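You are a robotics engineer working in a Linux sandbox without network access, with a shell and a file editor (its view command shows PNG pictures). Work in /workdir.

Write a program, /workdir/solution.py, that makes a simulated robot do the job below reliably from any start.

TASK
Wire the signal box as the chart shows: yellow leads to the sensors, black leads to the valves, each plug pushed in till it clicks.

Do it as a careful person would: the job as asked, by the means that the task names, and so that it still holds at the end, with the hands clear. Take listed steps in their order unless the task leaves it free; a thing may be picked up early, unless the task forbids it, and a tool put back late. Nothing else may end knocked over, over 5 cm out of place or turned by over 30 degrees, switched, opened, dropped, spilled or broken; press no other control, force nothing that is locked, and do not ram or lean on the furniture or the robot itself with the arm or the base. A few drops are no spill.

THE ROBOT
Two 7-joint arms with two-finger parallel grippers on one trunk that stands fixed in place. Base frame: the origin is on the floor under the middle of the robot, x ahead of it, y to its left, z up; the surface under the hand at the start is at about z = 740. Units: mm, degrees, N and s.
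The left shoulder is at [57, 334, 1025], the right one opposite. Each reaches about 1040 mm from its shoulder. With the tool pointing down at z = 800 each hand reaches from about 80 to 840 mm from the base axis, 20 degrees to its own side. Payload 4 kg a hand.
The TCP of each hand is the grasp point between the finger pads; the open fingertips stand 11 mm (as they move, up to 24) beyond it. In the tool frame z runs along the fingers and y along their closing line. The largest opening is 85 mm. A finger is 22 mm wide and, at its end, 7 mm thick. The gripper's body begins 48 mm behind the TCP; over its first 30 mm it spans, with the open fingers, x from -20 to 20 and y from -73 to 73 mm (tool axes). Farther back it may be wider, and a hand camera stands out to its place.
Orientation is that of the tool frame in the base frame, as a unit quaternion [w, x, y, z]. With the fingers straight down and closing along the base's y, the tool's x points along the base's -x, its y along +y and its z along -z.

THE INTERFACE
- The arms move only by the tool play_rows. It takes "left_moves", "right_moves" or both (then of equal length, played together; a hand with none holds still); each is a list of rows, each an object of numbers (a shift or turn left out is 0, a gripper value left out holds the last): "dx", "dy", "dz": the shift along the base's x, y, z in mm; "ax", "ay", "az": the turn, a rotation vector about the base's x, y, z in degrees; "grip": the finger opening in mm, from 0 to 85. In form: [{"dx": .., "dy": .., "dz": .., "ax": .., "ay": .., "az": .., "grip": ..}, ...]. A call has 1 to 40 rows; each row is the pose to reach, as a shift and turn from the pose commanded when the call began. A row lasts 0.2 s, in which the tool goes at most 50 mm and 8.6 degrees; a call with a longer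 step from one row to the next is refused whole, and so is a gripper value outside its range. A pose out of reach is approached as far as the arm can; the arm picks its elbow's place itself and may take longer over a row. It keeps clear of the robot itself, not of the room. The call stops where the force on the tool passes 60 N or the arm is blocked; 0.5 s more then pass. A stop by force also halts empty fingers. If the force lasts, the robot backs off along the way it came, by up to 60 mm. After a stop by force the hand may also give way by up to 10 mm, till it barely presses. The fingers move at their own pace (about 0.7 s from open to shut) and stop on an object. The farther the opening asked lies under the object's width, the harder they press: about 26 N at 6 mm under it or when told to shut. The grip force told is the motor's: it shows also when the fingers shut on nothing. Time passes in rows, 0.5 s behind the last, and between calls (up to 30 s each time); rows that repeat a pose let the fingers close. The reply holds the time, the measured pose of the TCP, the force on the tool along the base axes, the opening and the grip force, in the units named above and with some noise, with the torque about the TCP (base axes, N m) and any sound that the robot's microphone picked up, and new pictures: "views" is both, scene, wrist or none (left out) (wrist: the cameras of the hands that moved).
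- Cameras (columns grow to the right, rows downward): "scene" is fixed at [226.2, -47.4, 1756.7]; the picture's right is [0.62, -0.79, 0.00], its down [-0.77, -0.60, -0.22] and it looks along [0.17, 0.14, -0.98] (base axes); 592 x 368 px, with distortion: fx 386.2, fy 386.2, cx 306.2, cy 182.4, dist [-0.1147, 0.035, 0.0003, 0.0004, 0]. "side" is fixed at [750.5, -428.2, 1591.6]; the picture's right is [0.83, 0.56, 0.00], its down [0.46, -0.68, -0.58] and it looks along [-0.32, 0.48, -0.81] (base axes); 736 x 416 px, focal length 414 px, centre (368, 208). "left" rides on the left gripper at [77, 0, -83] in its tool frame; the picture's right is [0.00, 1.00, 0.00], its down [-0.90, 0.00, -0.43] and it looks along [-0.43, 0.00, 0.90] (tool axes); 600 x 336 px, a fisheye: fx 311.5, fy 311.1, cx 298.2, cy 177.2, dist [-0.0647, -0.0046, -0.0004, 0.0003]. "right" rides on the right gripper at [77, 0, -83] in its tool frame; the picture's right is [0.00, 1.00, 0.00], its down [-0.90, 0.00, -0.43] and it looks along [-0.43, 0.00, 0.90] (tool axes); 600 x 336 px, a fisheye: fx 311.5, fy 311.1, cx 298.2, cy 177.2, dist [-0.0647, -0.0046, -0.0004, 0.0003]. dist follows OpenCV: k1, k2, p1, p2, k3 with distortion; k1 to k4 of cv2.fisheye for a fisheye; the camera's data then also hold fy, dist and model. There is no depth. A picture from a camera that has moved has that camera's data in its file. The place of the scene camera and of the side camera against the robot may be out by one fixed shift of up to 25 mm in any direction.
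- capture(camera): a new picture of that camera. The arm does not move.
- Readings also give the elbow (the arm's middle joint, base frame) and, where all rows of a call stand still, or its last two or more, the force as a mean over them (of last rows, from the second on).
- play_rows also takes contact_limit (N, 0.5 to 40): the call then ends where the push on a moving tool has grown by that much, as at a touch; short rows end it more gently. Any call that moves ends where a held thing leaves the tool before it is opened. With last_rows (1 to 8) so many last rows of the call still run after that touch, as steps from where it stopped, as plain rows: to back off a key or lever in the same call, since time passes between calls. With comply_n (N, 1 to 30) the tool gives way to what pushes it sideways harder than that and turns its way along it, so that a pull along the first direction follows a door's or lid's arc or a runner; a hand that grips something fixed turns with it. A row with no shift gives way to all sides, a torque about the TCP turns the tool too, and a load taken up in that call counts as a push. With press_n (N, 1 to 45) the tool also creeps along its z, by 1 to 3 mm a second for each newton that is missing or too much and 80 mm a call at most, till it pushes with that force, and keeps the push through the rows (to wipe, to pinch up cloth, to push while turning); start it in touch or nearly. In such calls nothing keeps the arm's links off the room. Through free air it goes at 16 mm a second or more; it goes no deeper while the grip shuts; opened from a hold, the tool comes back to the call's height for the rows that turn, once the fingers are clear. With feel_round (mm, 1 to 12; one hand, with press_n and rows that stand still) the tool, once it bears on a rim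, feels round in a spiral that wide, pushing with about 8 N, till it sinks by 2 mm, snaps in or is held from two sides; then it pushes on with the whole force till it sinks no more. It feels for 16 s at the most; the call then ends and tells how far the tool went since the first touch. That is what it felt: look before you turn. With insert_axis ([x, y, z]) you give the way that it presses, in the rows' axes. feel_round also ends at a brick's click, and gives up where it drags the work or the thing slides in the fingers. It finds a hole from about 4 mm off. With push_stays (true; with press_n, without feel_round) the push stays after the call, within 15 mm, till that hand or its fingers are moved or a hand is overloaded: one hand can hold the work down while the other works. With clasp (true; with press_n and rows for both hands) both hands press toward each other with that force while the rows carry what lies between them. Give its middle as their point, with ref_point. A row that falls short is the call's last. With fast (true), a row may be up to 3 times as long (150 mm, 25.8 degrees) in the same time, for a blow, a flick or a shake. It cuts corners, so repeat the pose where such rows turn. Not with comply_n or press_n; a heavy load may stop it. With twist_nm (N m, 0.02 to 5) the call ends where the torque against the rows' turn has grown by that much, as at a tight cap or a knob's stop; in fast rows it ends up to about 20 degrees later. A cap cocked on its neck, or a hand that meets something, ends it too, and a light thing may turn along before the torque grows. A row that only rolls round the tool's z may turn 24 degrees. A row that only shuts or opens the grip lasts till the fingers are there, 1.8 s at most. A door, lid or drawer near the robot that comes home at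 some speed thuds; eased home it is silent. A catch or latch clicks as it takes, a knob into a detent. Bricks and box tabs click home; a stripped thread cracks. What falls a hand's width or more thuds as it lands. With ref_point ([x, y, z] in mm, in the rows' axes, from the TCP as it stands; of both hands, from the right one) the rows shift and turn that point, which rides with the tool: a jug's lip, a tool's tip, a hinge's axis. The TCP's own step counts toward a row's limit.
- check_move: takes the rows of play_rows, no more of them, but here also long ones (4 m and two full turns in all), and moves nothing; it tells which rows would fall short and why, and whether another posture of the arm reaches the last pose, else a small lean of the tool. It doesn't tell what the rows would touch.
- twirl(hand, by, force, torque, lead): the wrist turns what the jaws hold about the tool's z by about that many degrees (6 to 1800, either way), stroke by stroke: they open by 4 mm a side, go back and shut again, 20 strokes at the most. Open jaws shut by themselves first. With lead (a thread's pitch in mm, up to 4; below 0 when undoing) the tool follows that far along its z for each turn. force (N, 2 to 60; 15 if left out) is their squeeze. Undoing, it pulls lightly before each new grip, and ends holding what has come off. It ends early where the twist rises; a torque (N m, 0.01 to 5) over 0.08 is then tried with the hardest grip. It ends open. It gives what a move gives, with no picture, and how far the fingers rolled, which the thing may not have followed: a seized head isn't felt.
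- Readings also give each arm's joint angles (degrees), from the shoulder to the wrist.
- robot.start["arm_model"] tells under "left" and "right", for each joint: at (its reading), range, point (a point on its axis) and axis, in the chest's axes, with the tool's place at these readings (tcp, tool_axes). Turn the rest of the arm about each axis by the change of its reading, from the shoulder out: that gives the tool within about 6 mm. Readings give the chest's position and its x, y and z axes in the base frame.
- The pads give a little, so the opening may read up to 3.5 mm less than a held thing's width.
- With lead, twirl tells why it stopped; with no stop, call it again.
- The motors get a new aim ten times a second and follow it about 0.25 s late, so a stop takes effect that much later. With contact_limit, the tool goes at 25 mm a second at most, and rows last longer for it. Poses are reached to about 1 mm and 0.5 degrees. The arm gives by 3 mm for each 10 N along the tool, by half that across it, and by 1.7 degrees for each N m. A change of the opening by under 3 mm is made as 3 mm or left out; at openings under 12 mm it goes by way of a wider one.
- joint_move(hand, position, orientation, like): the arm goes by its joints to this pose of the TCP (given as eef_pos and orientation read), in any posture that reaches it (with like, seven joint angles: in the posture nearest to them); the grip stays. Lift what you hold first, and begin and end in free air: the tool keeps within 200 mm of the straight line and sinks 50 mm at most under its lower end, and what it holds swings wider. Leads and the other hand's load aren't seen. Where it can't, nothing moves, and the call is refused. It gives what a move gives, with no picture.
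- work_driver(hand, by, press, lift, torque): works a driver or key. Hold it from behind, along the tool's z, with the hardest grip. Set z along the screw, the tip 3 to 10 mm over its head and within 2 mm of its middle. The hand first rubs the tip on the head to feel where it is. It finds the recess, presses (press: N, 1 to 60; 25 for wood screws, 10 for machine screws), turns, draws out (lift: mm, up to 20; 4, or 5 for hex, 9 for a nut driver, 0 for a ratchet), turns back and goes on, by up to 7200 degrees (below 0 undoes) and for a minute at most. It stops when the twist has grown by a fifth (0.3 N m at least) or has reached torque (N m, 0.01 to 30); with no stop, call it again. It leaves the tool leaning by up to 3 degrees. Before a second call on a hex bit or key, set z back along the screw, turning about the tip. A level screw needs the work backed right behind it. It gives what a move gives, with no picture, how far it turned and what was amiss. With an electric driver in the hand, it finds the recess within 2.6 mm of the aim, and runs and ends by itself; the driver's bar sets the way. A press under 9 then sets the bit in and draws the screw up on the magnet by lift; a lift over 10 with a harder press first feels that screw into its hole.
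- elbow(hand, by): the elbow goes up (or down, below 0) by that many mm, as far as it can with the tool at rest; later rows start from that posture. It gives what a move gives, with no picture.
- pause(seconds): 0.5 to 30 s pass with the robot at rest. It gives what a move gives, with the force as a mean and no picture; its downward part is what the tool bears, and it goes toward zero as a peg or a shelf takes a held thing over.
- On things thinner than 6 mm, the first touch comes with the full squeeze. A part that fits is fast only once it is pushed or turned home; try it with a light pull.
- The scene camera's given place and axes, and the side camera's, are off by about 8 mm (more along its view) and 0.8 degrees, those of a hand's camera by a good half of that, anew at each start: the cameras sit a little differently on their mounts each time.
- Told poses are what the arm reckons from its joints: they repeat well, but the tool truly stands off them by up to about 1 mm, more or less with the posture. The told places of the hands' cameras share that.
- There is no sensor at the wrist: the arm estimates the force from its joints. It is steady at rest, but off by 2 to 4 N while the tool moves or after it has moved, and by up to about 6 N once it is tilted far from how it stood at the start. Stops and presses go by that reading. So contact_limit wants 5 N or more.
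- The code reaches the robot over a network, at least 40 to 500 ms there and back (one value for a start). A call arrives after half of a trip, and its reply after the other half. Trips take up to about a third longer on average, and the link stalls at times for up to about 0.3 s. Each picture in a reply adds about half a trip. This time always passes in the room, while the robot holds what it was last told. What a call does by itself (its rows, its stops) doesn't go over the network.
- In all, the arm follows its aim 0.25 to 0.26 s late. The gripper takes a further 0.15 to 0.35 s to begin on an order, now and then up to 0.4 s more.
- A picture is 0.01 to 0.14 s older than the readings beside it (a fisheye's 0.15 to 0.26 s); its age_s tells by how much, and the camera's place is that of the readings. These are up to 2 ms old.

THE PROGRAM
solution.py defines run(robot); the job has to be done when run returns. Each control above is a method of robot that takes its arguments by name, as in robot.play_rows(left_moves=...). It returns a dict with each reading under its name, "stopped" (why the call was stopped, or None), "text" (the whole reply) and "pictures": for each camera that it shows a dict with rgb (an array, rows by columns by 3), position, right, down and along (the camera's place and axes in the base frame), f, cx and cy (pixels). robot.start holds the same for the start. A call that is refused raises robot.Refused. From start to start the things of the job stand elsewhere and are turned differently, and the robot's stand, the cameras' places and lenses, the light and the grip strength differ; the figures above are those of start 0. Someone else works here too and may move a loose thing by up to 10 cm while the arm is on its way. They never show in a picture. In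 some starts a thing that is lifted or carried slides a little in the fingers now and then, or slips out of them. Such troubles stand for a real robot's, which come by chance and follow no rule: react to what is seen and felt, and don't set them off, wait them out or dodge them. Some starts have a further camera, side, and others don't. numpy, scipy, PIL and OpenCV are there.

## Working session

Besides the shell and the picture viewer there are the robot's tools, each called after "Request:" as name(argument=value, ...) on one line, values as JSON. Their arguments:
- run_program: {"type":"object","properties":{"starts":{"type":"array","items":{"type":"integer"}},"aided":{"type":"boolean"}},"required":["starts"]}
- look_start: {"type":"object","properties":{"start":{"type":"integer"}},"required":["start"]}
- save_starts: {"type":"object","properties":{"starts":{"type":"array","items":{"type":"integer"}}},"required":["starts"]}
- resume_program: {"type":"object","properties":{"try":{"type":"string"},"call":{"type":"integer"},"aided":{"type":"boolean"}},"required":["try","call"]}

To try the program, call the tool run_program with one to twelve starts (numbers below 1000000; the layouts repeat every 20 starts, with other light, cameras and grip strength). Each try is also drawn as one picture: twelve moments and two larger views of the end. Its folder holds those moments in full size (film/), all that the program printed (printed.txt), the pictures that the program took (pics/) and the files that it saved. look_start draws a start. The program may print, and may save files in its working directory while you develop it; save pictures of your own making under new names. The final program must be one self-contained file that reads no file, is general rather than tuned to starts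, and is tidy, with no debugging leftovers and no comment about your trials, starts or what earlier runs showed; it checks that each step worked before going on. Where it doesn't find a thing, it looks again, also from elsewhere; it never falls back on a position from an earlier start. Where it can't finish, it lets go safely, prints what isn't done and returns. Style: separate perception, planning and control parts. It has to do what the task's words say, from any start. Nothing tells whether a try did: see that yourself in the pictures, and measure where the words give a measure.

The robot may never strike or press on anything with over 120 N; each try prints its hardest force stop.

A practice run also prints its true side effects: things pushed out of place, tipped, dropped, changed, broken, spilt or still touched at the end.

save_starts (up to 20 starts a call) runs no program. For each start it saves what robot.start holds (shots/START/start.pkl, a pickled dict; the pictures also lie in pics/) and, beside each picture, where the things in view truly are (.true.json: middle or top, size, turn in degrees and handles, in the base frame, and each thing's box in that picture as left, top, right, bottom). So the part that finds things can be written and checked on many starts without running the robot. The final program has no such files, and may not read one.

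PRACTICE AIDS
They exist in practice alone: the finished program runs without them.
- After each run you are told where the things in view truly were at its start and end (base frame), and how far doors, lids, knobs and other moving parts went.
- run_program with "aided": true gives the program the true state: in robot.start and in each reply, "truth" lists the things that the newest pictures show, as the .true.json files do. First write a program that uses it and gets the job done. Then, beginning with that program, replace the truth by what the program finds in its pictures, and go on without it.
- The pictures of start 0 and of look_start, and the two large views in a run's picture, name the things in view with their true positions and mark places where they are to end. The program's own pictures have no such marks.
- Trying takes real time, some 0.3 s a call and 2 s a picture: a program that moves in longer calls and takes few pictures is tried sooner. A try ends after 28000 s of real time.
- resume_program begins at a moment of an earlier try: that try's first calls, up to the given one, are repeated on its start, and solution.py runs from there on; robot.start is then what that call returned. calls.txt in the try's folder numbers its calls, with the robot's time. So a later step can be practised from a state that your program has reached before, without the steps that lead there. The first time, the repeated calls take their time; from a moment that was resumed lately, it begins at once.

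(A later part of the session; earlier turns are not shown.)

View /workdir/tmp/a.png

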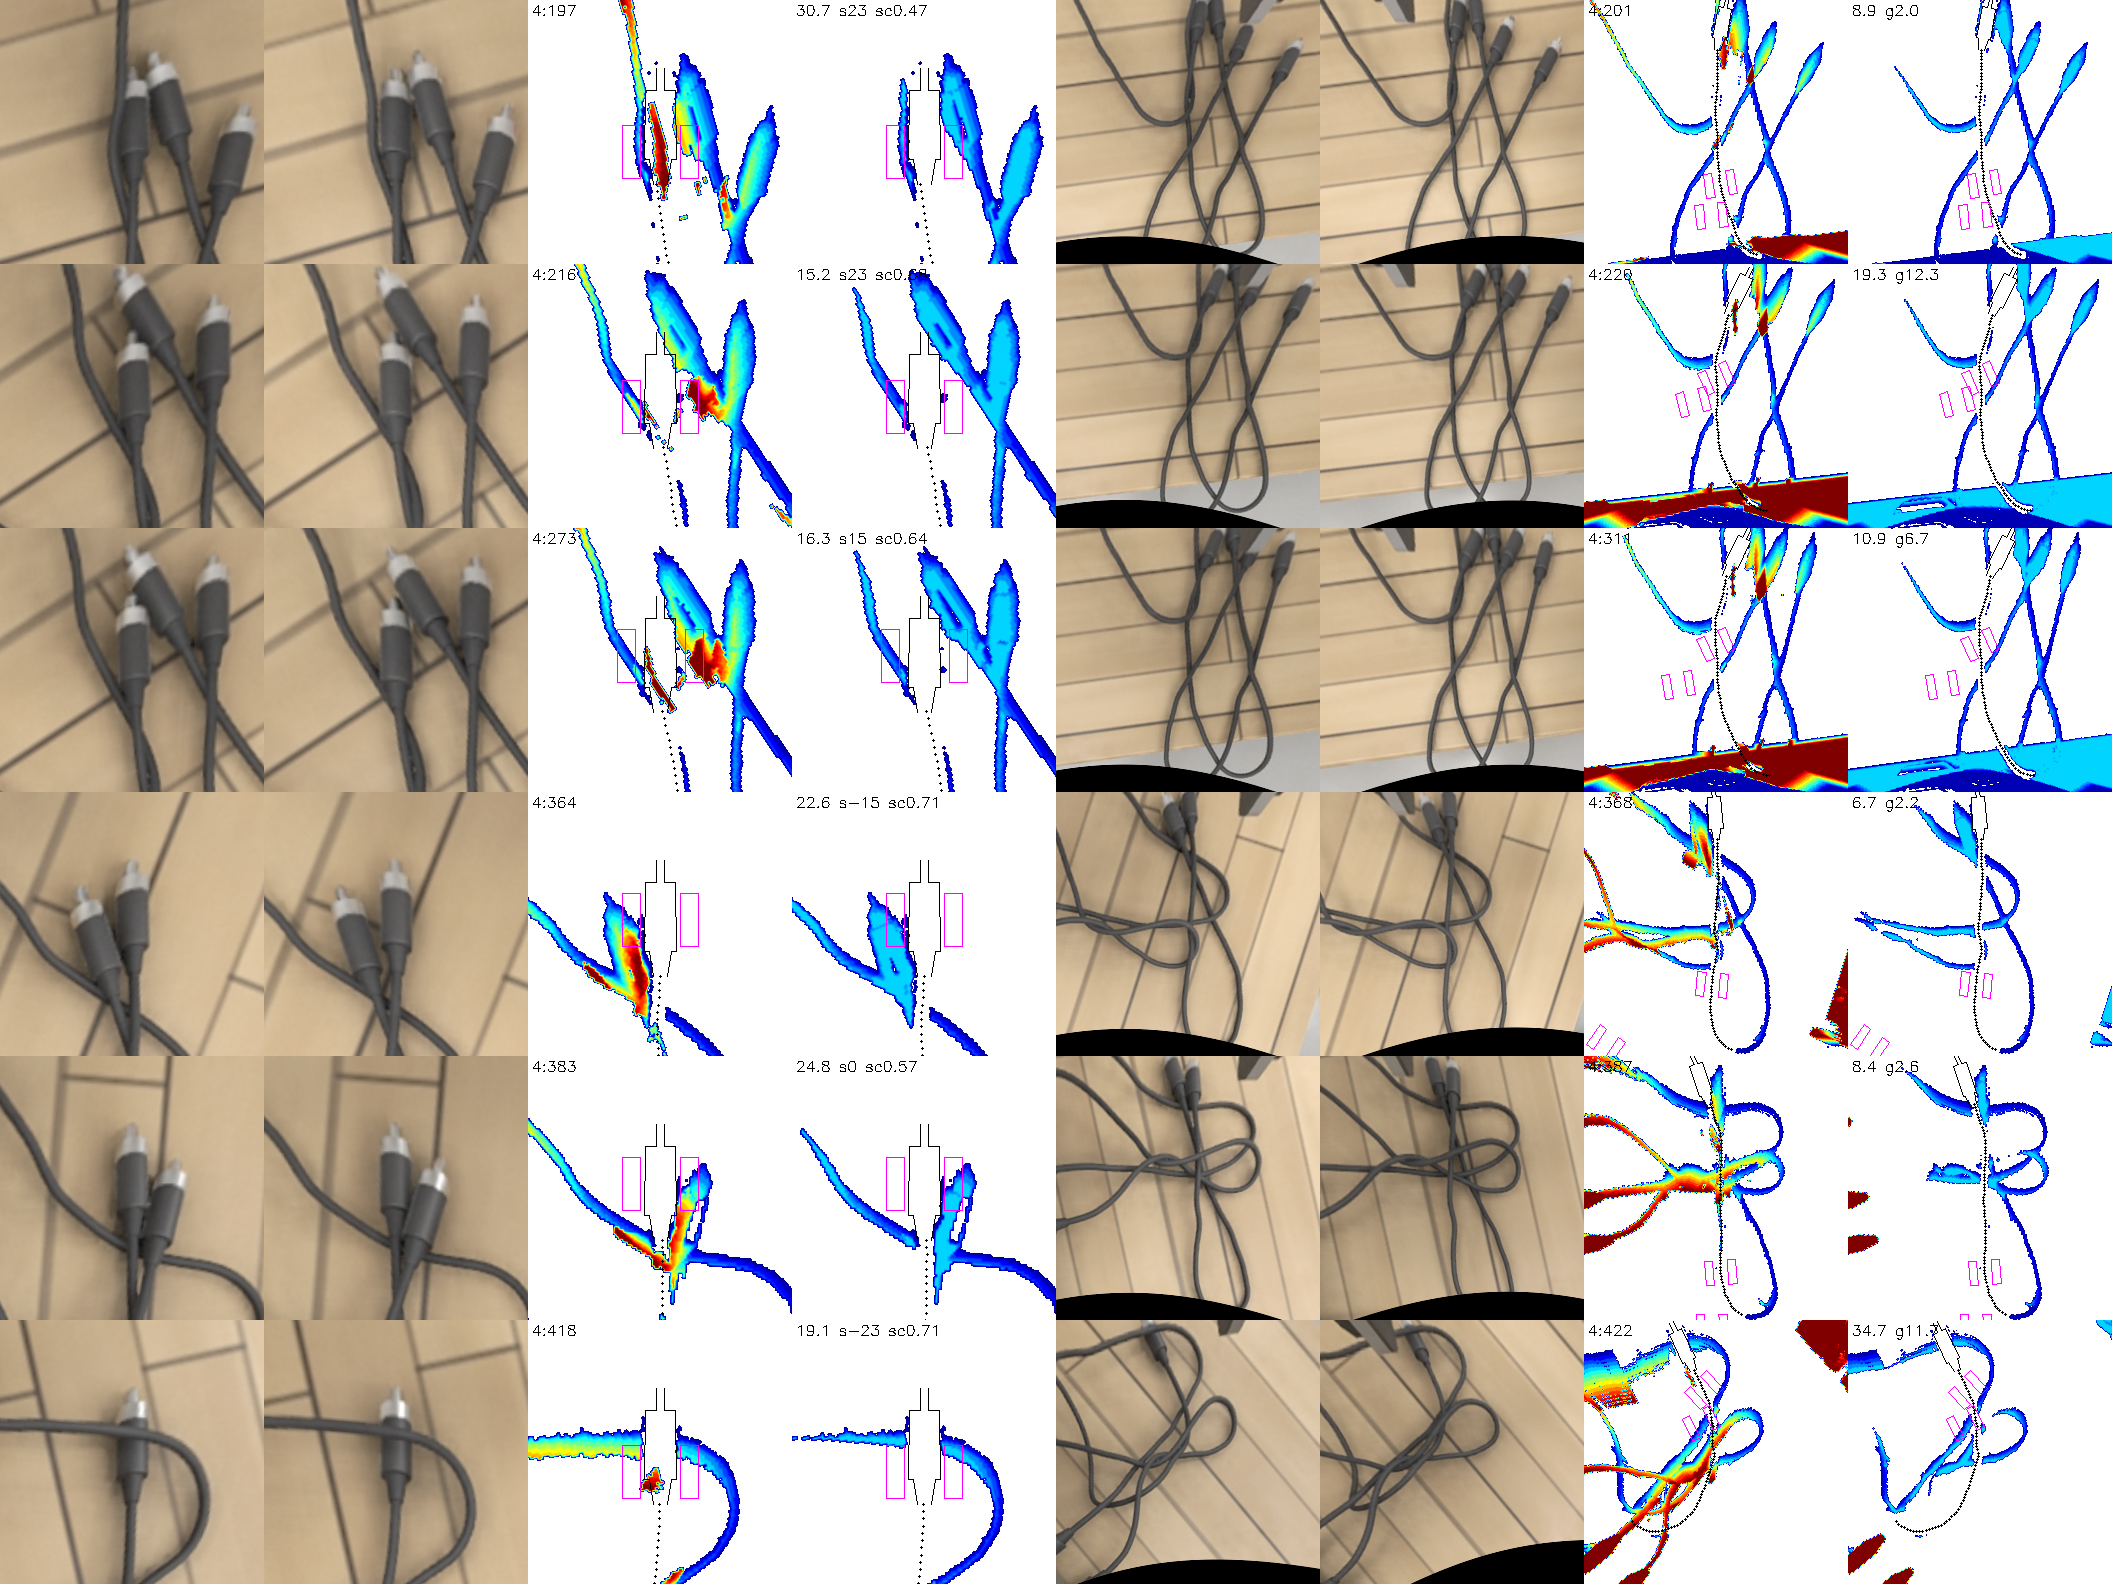

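```bash
cd /workdir && for s in 1 3; do cat runs/013_start$s/log.txt | grep -v "^ *[0-9]* \(down\|width\|plan\|push\|SEATED\|left\|right\)" | cut -c1-130; done
```

```text
  0 rail 0.63
 21 [(0, 5), (1, 7), (2, 4), (3, 6), (9, 11), (10, 12), (8, 13)] 0.22
 25 survey 8 [] [7.1, 8.2, 7.2, 7.0, 7.7, 8.9, 7.3]
 26 STEP yellow [-90.0 125.0] -29.98 to 3 left 0.56
 29 grasp 0.00 21.00 -1.00 4 side 0 score 0.93 6.50
 45 survey 8 [] [7.7, 7.2, 7.3, 6.8, 7.8, 7.4, 8.9]
 46 STEP yellow [-90.0 67.0] -41.98 to 6 left 1.16
 49 grasp 0.00 21.00 -1.00 6 side 0 score 0.92 6.55
 65 survey 8 [] [7.5, 7.7, 7.0, 9.1, 7.6, 7.4]
 66 STEP yellow [-56.0 235.0] -23.98 to 4 left 0.68
 69 grasp 0.00 21.00 -1.00 4 side 0 score 0.91 5.84
 85 survey 8 [] [6.3, 8.2, 7.8, 7.7, 7.5, 9.0]
 86 STEP yellow [-20.0 292.0] 0.02 to 2 left 0.56
 89 grasp 0.00 21.00 -1.00 2 side 0 score 0.82 6.60
105 survey 8 [] [7.9, 7.8, 7.5, 7.8, 9.0]
106 STEP black [-54.0 -102.0] -11.98 to 12 right 0.65
109 grasp 0.00 21.00 -1.00 4 side 0 score 0.85 6.70
125 survey 8 [] [7.4, 7.6, 6.4, 7.5, 7.9]
126 STEP black [-43.0 -56.0] 12.02 to 10 right 1.76
129 grasp 0.00 21.00 -1.00 8 side 0 score 0.81 8.87
149 survey 8 [] [7.6, 7.8, 7.1, 7.7]
150 STEP black [-100.0 -201.0] 6.02 to 9 right 1.57
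153 grasp 0.00 21.00 -1.00 6 side 0 score 0.86 6.47
171 survey 12 [] [7.6, 7.8, 7.8, 7.4]
172 STEP black [-15.0 -274.0] -29.98 to 11 right 40.00
172 BLOCKED no hand can bring the plug to its socket from there
176 TUG right 5.99 1.03 [-85.4 -233.2] -28.21 to [-149.3 -194.0] -28.21
187 survey 8 [] [7.4, 7.9, 7.5, 8.1]
188 STEP black [-76.0 -240.0] -29.98 to 11 right 0.68
191 grasp 3.19 21.00 -4.50 6 side 8 score 0.84 6.74
207 survey 8 [] [7.3, 8.0, 7.2]
208 STEP yellow [-154.0 258.0] -17.98 to 5 left 0.88
211 grasp 33.15 17.00 -8.00 -4 side -15 score 0.77 6.52
211 BLOCKED there is no room for the fingers
215 TUG left 2.68 0.33 [-194.2 269.9] -15.03 to [-242.8 258.4] 5.73
226 survey 8 [] [7.9, 8.2, 8.0]
227 STEP yellow [-187.0 243.0] -17.98 to 5 left 0.88
230 grasp 0.00 21.00 -1.00 4 side 0 score 0.91 6.41
246 survey 8 [] [6.1, 9.3, 7.4]
247 STEP yellow [-120.0 295.0] 48.02 to 0 left 0.35
250 grasp 0.00 21.00 -1.00 2 side 0 score 0.91 6.51
265 survey 8 [] [10.3, 7.7]
266 STEP yellow [-114.0 10.0] -11.98 to 1 left 0.33
269 grasp 0.00 21.00 -1.00 2 side 0 score 0.88 6.63
285 survey 8 [] [5.3, 7.0]
286 STEP yellow [-114.0 -22.0] -53.98 to 7 right 3.42
289 grasp 0.00 21.00 -1.00 8 side 0 score 0.85 6.51
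305 survey 8 [] [8.3]
306 STEP black [-120.0 -137.0] 0.02 to 13 right 0.34
309 grasp 31.65 17.00 -8.00 -2 side -15 score 0.72 6.98
309 BLOCKED there is no room for the fingers
313 TUG right 4.07 1.83 [-251.5 -135.9] 2.56 to [-299.9 -148.5] 7.27
324 survey 8 [] [10.0]
325 STEP black [-153.0 -119.0] -5.98 to 8 right 2.28
328 grasp 25.97 17.00 2.00 12 side 8 score 0.64 6.64
328 BLOCKED there is no room for the fingers
332 TUG right 8.56 1.18 [-245.6 -111.1] -7.69 to [-265.5 -2.9] -56.46
343 survey 8 [] [7.9]
344 STEP black [-191.0 -122.0] -35.98 to 13 right 0.34
347 grasp 1.56 21.00 2.00 0 side 0 score 0.78 6.59
361 survey 4 [] [6.9]
362 STEP black [-23.0 -53.0] 48.02 to 8 right 40.00
362 BLOCKED no hand can bring the plug to its socket from there
366 TUG right 11.35 4.76 [-124.5 -140.6] 27.31 to [-173.6 -150.1] 18.12
375 survey 4 [] [6.4]
376 STEP black [-85.0 -91.0] 54.02 to 8 left 4.78
379 grasp 27.22 17.00 2.00 8 side 23 score 0.81 8.13
379 BLOCKED there is no room for the fingers
384 TUG right 7.58 1.72 [-115.1 -131.0] 50.91 to [-189.3 -141.7] 16.61
392 HEARD thud
393 survey 4 [] [7.1]
394 STEP black [-133.0 -88.0] 72.02 to 8 left 3.19
397 grasp 6.01 21.00 -1.00 6 side 15 score 0.69 13.47
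425 TROUBLE the plug does not click
427 gaps {0: np.float64(-0.5), 5: np.float64(-1.0), 1: np.float64(-0.5), 7: np.float64(-1.0), 2: np.float64(-0.5), 4: np.float64(-
429 survey 4 [] [7.1]
430 STEP black [-134.0 -90.0] 72.02 to 8 left 3.21
433 grasp 6.25 21.00 -1.00 10 side 15 score 0.67 11.35
451 gaps {0: np.float64(-0.5), 5: np.float64(-1.0), 1: np.float64(-1.0), 7: np.float64(-1.0), 2: np.float64(-1.0), 4: np.float64(-
  0 rail 0.82
 21 [(0, 5), (1, 7), (2, 4), (3, 6), (9, 11), (10, 12), (8, 13)] 0.30
 23 survey 4 [] [7.8, 7.2, 7.9, 7.2, 8.3, 8.0, 8.7]
 24 STEP black [-64.0 -126.0] 6.10 to 12 right 0.31
 27 grasp 0.00 21.00 -1.00 2 side 0 score 0.82 6.43
 41 survey 4 [] [7.9, 7.7, 7.8, 7.5, 7.4, 8.0, 8.1]
 42 STEP black [-67.0 -78.0] 36.10 to 10 right 0.60
 45 grasp 0.00 21.00 -1.00 4 side 0 score 0.79 6.54
 59 survey 4 [] [7.6, 7.4, 7.8, 7.7, 7.7, 7.7]
 60 STEP yellow [-54.0 257.0] 0.10 to 5 left 1.88
 63 grasp 0.00 21.00 -1.00 8 side 0 score 0.86 6.42
 77 survey 4 [] [6.6, 7.7, 7.5, 8.2, 8.1, 8.1]
 78 STEP yellow [-43.0 301.0] 36.10 to 0 left 0.56
 81 grasp 0.00 21.00 -1.00 2 side 0 score 0.82 6.42
 95 survey 4 [] [7.2, 7.9, 8.6, 8.1, 7.9]
 96 STEP yellow [-84.0 177.0] -5.90 to 4 left 1.26
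 99 grasp 0.00 21.00 -1.00 6 side 0 score 0.87 6.53
113 survey 4 [] [8.4, 10.9, 8.3, 7.9, 8.7]
114 STEP yellow [-50.0 226.0] 12.10 to 2 left 0.60
117 grasp 0.00 21.00 -1.00 4 side 0 score 0.87 6.39
133 survey 8 [] [12.1, 8.0, 8.1, 8.9]
134 STEP yellow [-101.0 13.0] 12.10 to 3 left 1.22
137 grasp 0.00 21.00 -1.00 6 side 0 score 0.86 6.39
153 survey 8 [] [6.3, 12.5, 7.6, 8.3]
154 STEP yellow [-79.0 -34.0] -41.90 to 6 right 1.98
157 grasp 0.00 21.00 -1.00 8 side 0 score 0.83 6.70
173 survey 8 [] [12.0, 8.4, 8.1]
174 STEP black [-162.0 -166.0] 36.10 to 9 right 0.76
177 grasp 4.13 17.00 -4.50 6 side -8 score 0.72 7.20
191 survey 4 [] [7.6, 7.2, 8.9]
192 STEP black [-65.0 -236.0] -5.90 to 11 right 0.45
195 grasp 4.04 21.00 -1.00 2 side 23 score 0.62 7.13
209 survey 4 [] [8.2, 7.2]
210 STEP black [-32.0 -322.0] -53.90 to 8 right 40.00
210 BLOCKED no hand can bring the plug to its socket from there
214 TUG right 2.71 0.95 [-54.7 -292.8] -52.87 to [-82.4 -281.2] -36.07
225 survey 8 [] [12.7, 7.9]
226 STEP black [-56.0 -308.0] -41.90 to 8 right 0.97
229 grasp 0.00 21.00 -1.00 4 side 0 score 0.76 7.39
245 survey 8 [] [12.4, 8.5]
246 STEP black [-97.0 -332.0] -59.90 to 13 right 0.33
249 grasp 0.00 21.00 -1.00 2 side 0 score 0.74 6.53
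265 survey 8 [] [11.9]
266 STEP yellow [-81.0 66.0] 12.10 to 7 right 1.47
269 grasp 12.73 17.00 -8.00 6 side 8 score 0.73 6.58
269 BLOCKED there is no room for the fingers
273 TUG right 4.18 1.27 [-163.3 44.2] 12.85 to [-269.5 15.4] 12.85
284 survey 8 [] [8.0]
285 STEP yellow [-112.0 100.0] 0.10 to 1 left 0.49
288 grasp 3.95 17.00 -1.00 4 side -15 score 0.85 6.49
302 survey 4 [] [5.4]
303 STEP yellow [-138.0 -19.0] -65.90 to 7 right 1.34
306 grasp 0.00 21.00 -1.00 6 side 0 score 0.80 6.60
320 gaps {0: np.float64(-1.5), 5: np.float64(0.0), 1: np.float64(-1.0), 7: np.float64(-1.0), 2: np.float64(-1.5), 4: np.float64(-1
```

```bash
cd /workdir && python cv.py 013_start1:211,309,328,379,397,433 013_start3:177,195,269,288 013_start5:49,171; sed -n '/^379/,$p' runs/013_start1/log.txt | cut -c1-150
```

```text
013_start1 211 close 33.1 s-15 sc0.77 1.5s
013_start1 309 close 31.6 s-15 sc0.72 1.5s
013_start1 328 close 26.0 s8 sc0.64 1.5s
013_start1 379 close 27.2 s23 sc0.81 1.3s
013_start1 397 close 6.0 s15 sc0.69 1.0s
013_start1 433 close 6.2 s15 sc0.67 1.2s
013_start3 177 close 4.2 s-8 sc0.72 1.2s
013_start3 195 close 4.0 s23 sc0.62 1.1s
013_start3 269 close 12.7 s8 sc0.73 1.4s
013_start3 288 close 4.0 s-15 sc0.85 1.1s
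013_start5 49 close 10.5 s-8 sc0.80 1.1s
013_start5 171 close 77.8 s23 sc0.72 0.9s
379 grasp 27.22 17.00 2.00 8 side 23 score 0.81 8.13
379 BLOCKED there is no room for the fingers
384 TUG right 7.58 1.72 [-115.1 -131.0] 50.91 to [-189.3 -141.7] 16.61
387 down [0.1 -0.0 -0.1] [-1.2 -0.4 0.3]
388 width 3.20 [27.7]
392 HEARD thud
393 survey 4 [] [7.1]
393 plan 14.78
394 STEP black [-133.0 -88.0] 72.02 to 8 left 3.19
397 grasp 6.01 21.00 -1.00 6 side 15 score 0.69 13.47
400 down [-0.1 0.5 -0.4] [-0.8 -0.4 0.9]
401 width 12.80 [27.8]
405 push 0 over 2.46 short 7.41 force 17.03 
409 push 2.50 over 2.58 short 7.11 force 16.85 
413 push -2.50 over 2.45 short 7.11 force 16.58 
417 push 5 over 2.65 short 7.11 force 18.64 
421 push -5 over 1.72 short 7.01 force 16.15 
425 TROUBLE the plug does not click
427 gaps {0: np.float64(-0.5), 5: np.float64(-1.0), 1: np.float64(-0.5), 7: np.float64(-1.0), 2: np.float64(-0.5), 4: np.float64(-0.5), 3: np.float64(
429 survey 4 [] [7.1]
429 plan 17.75
430 STEP black [-134.0 -90.0] 72.02 to 8 left 3.21
433 grasp 6.25 21.00 -1.00 10 side 15 score 0.67 11.35
436 down [-0.3 -0.2 -0.2] [-0.8 0.3 1.0]
437 width 12.80 [27.1]
441 push 0 over 0.81 short 8.09 force 16.38 
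446 push 2.50 over 6.03 short -1.61 force 10.06 snap
449 SEATED 8
451 gaps {0: np.float64(-0.5), 5: np.float64(-1.0), 1: np.float64(-1.0), 7: np.float64(-1.0), 2: np.float64(-1.0), 4: np.float64(-0.5), 3: np.float64(
```

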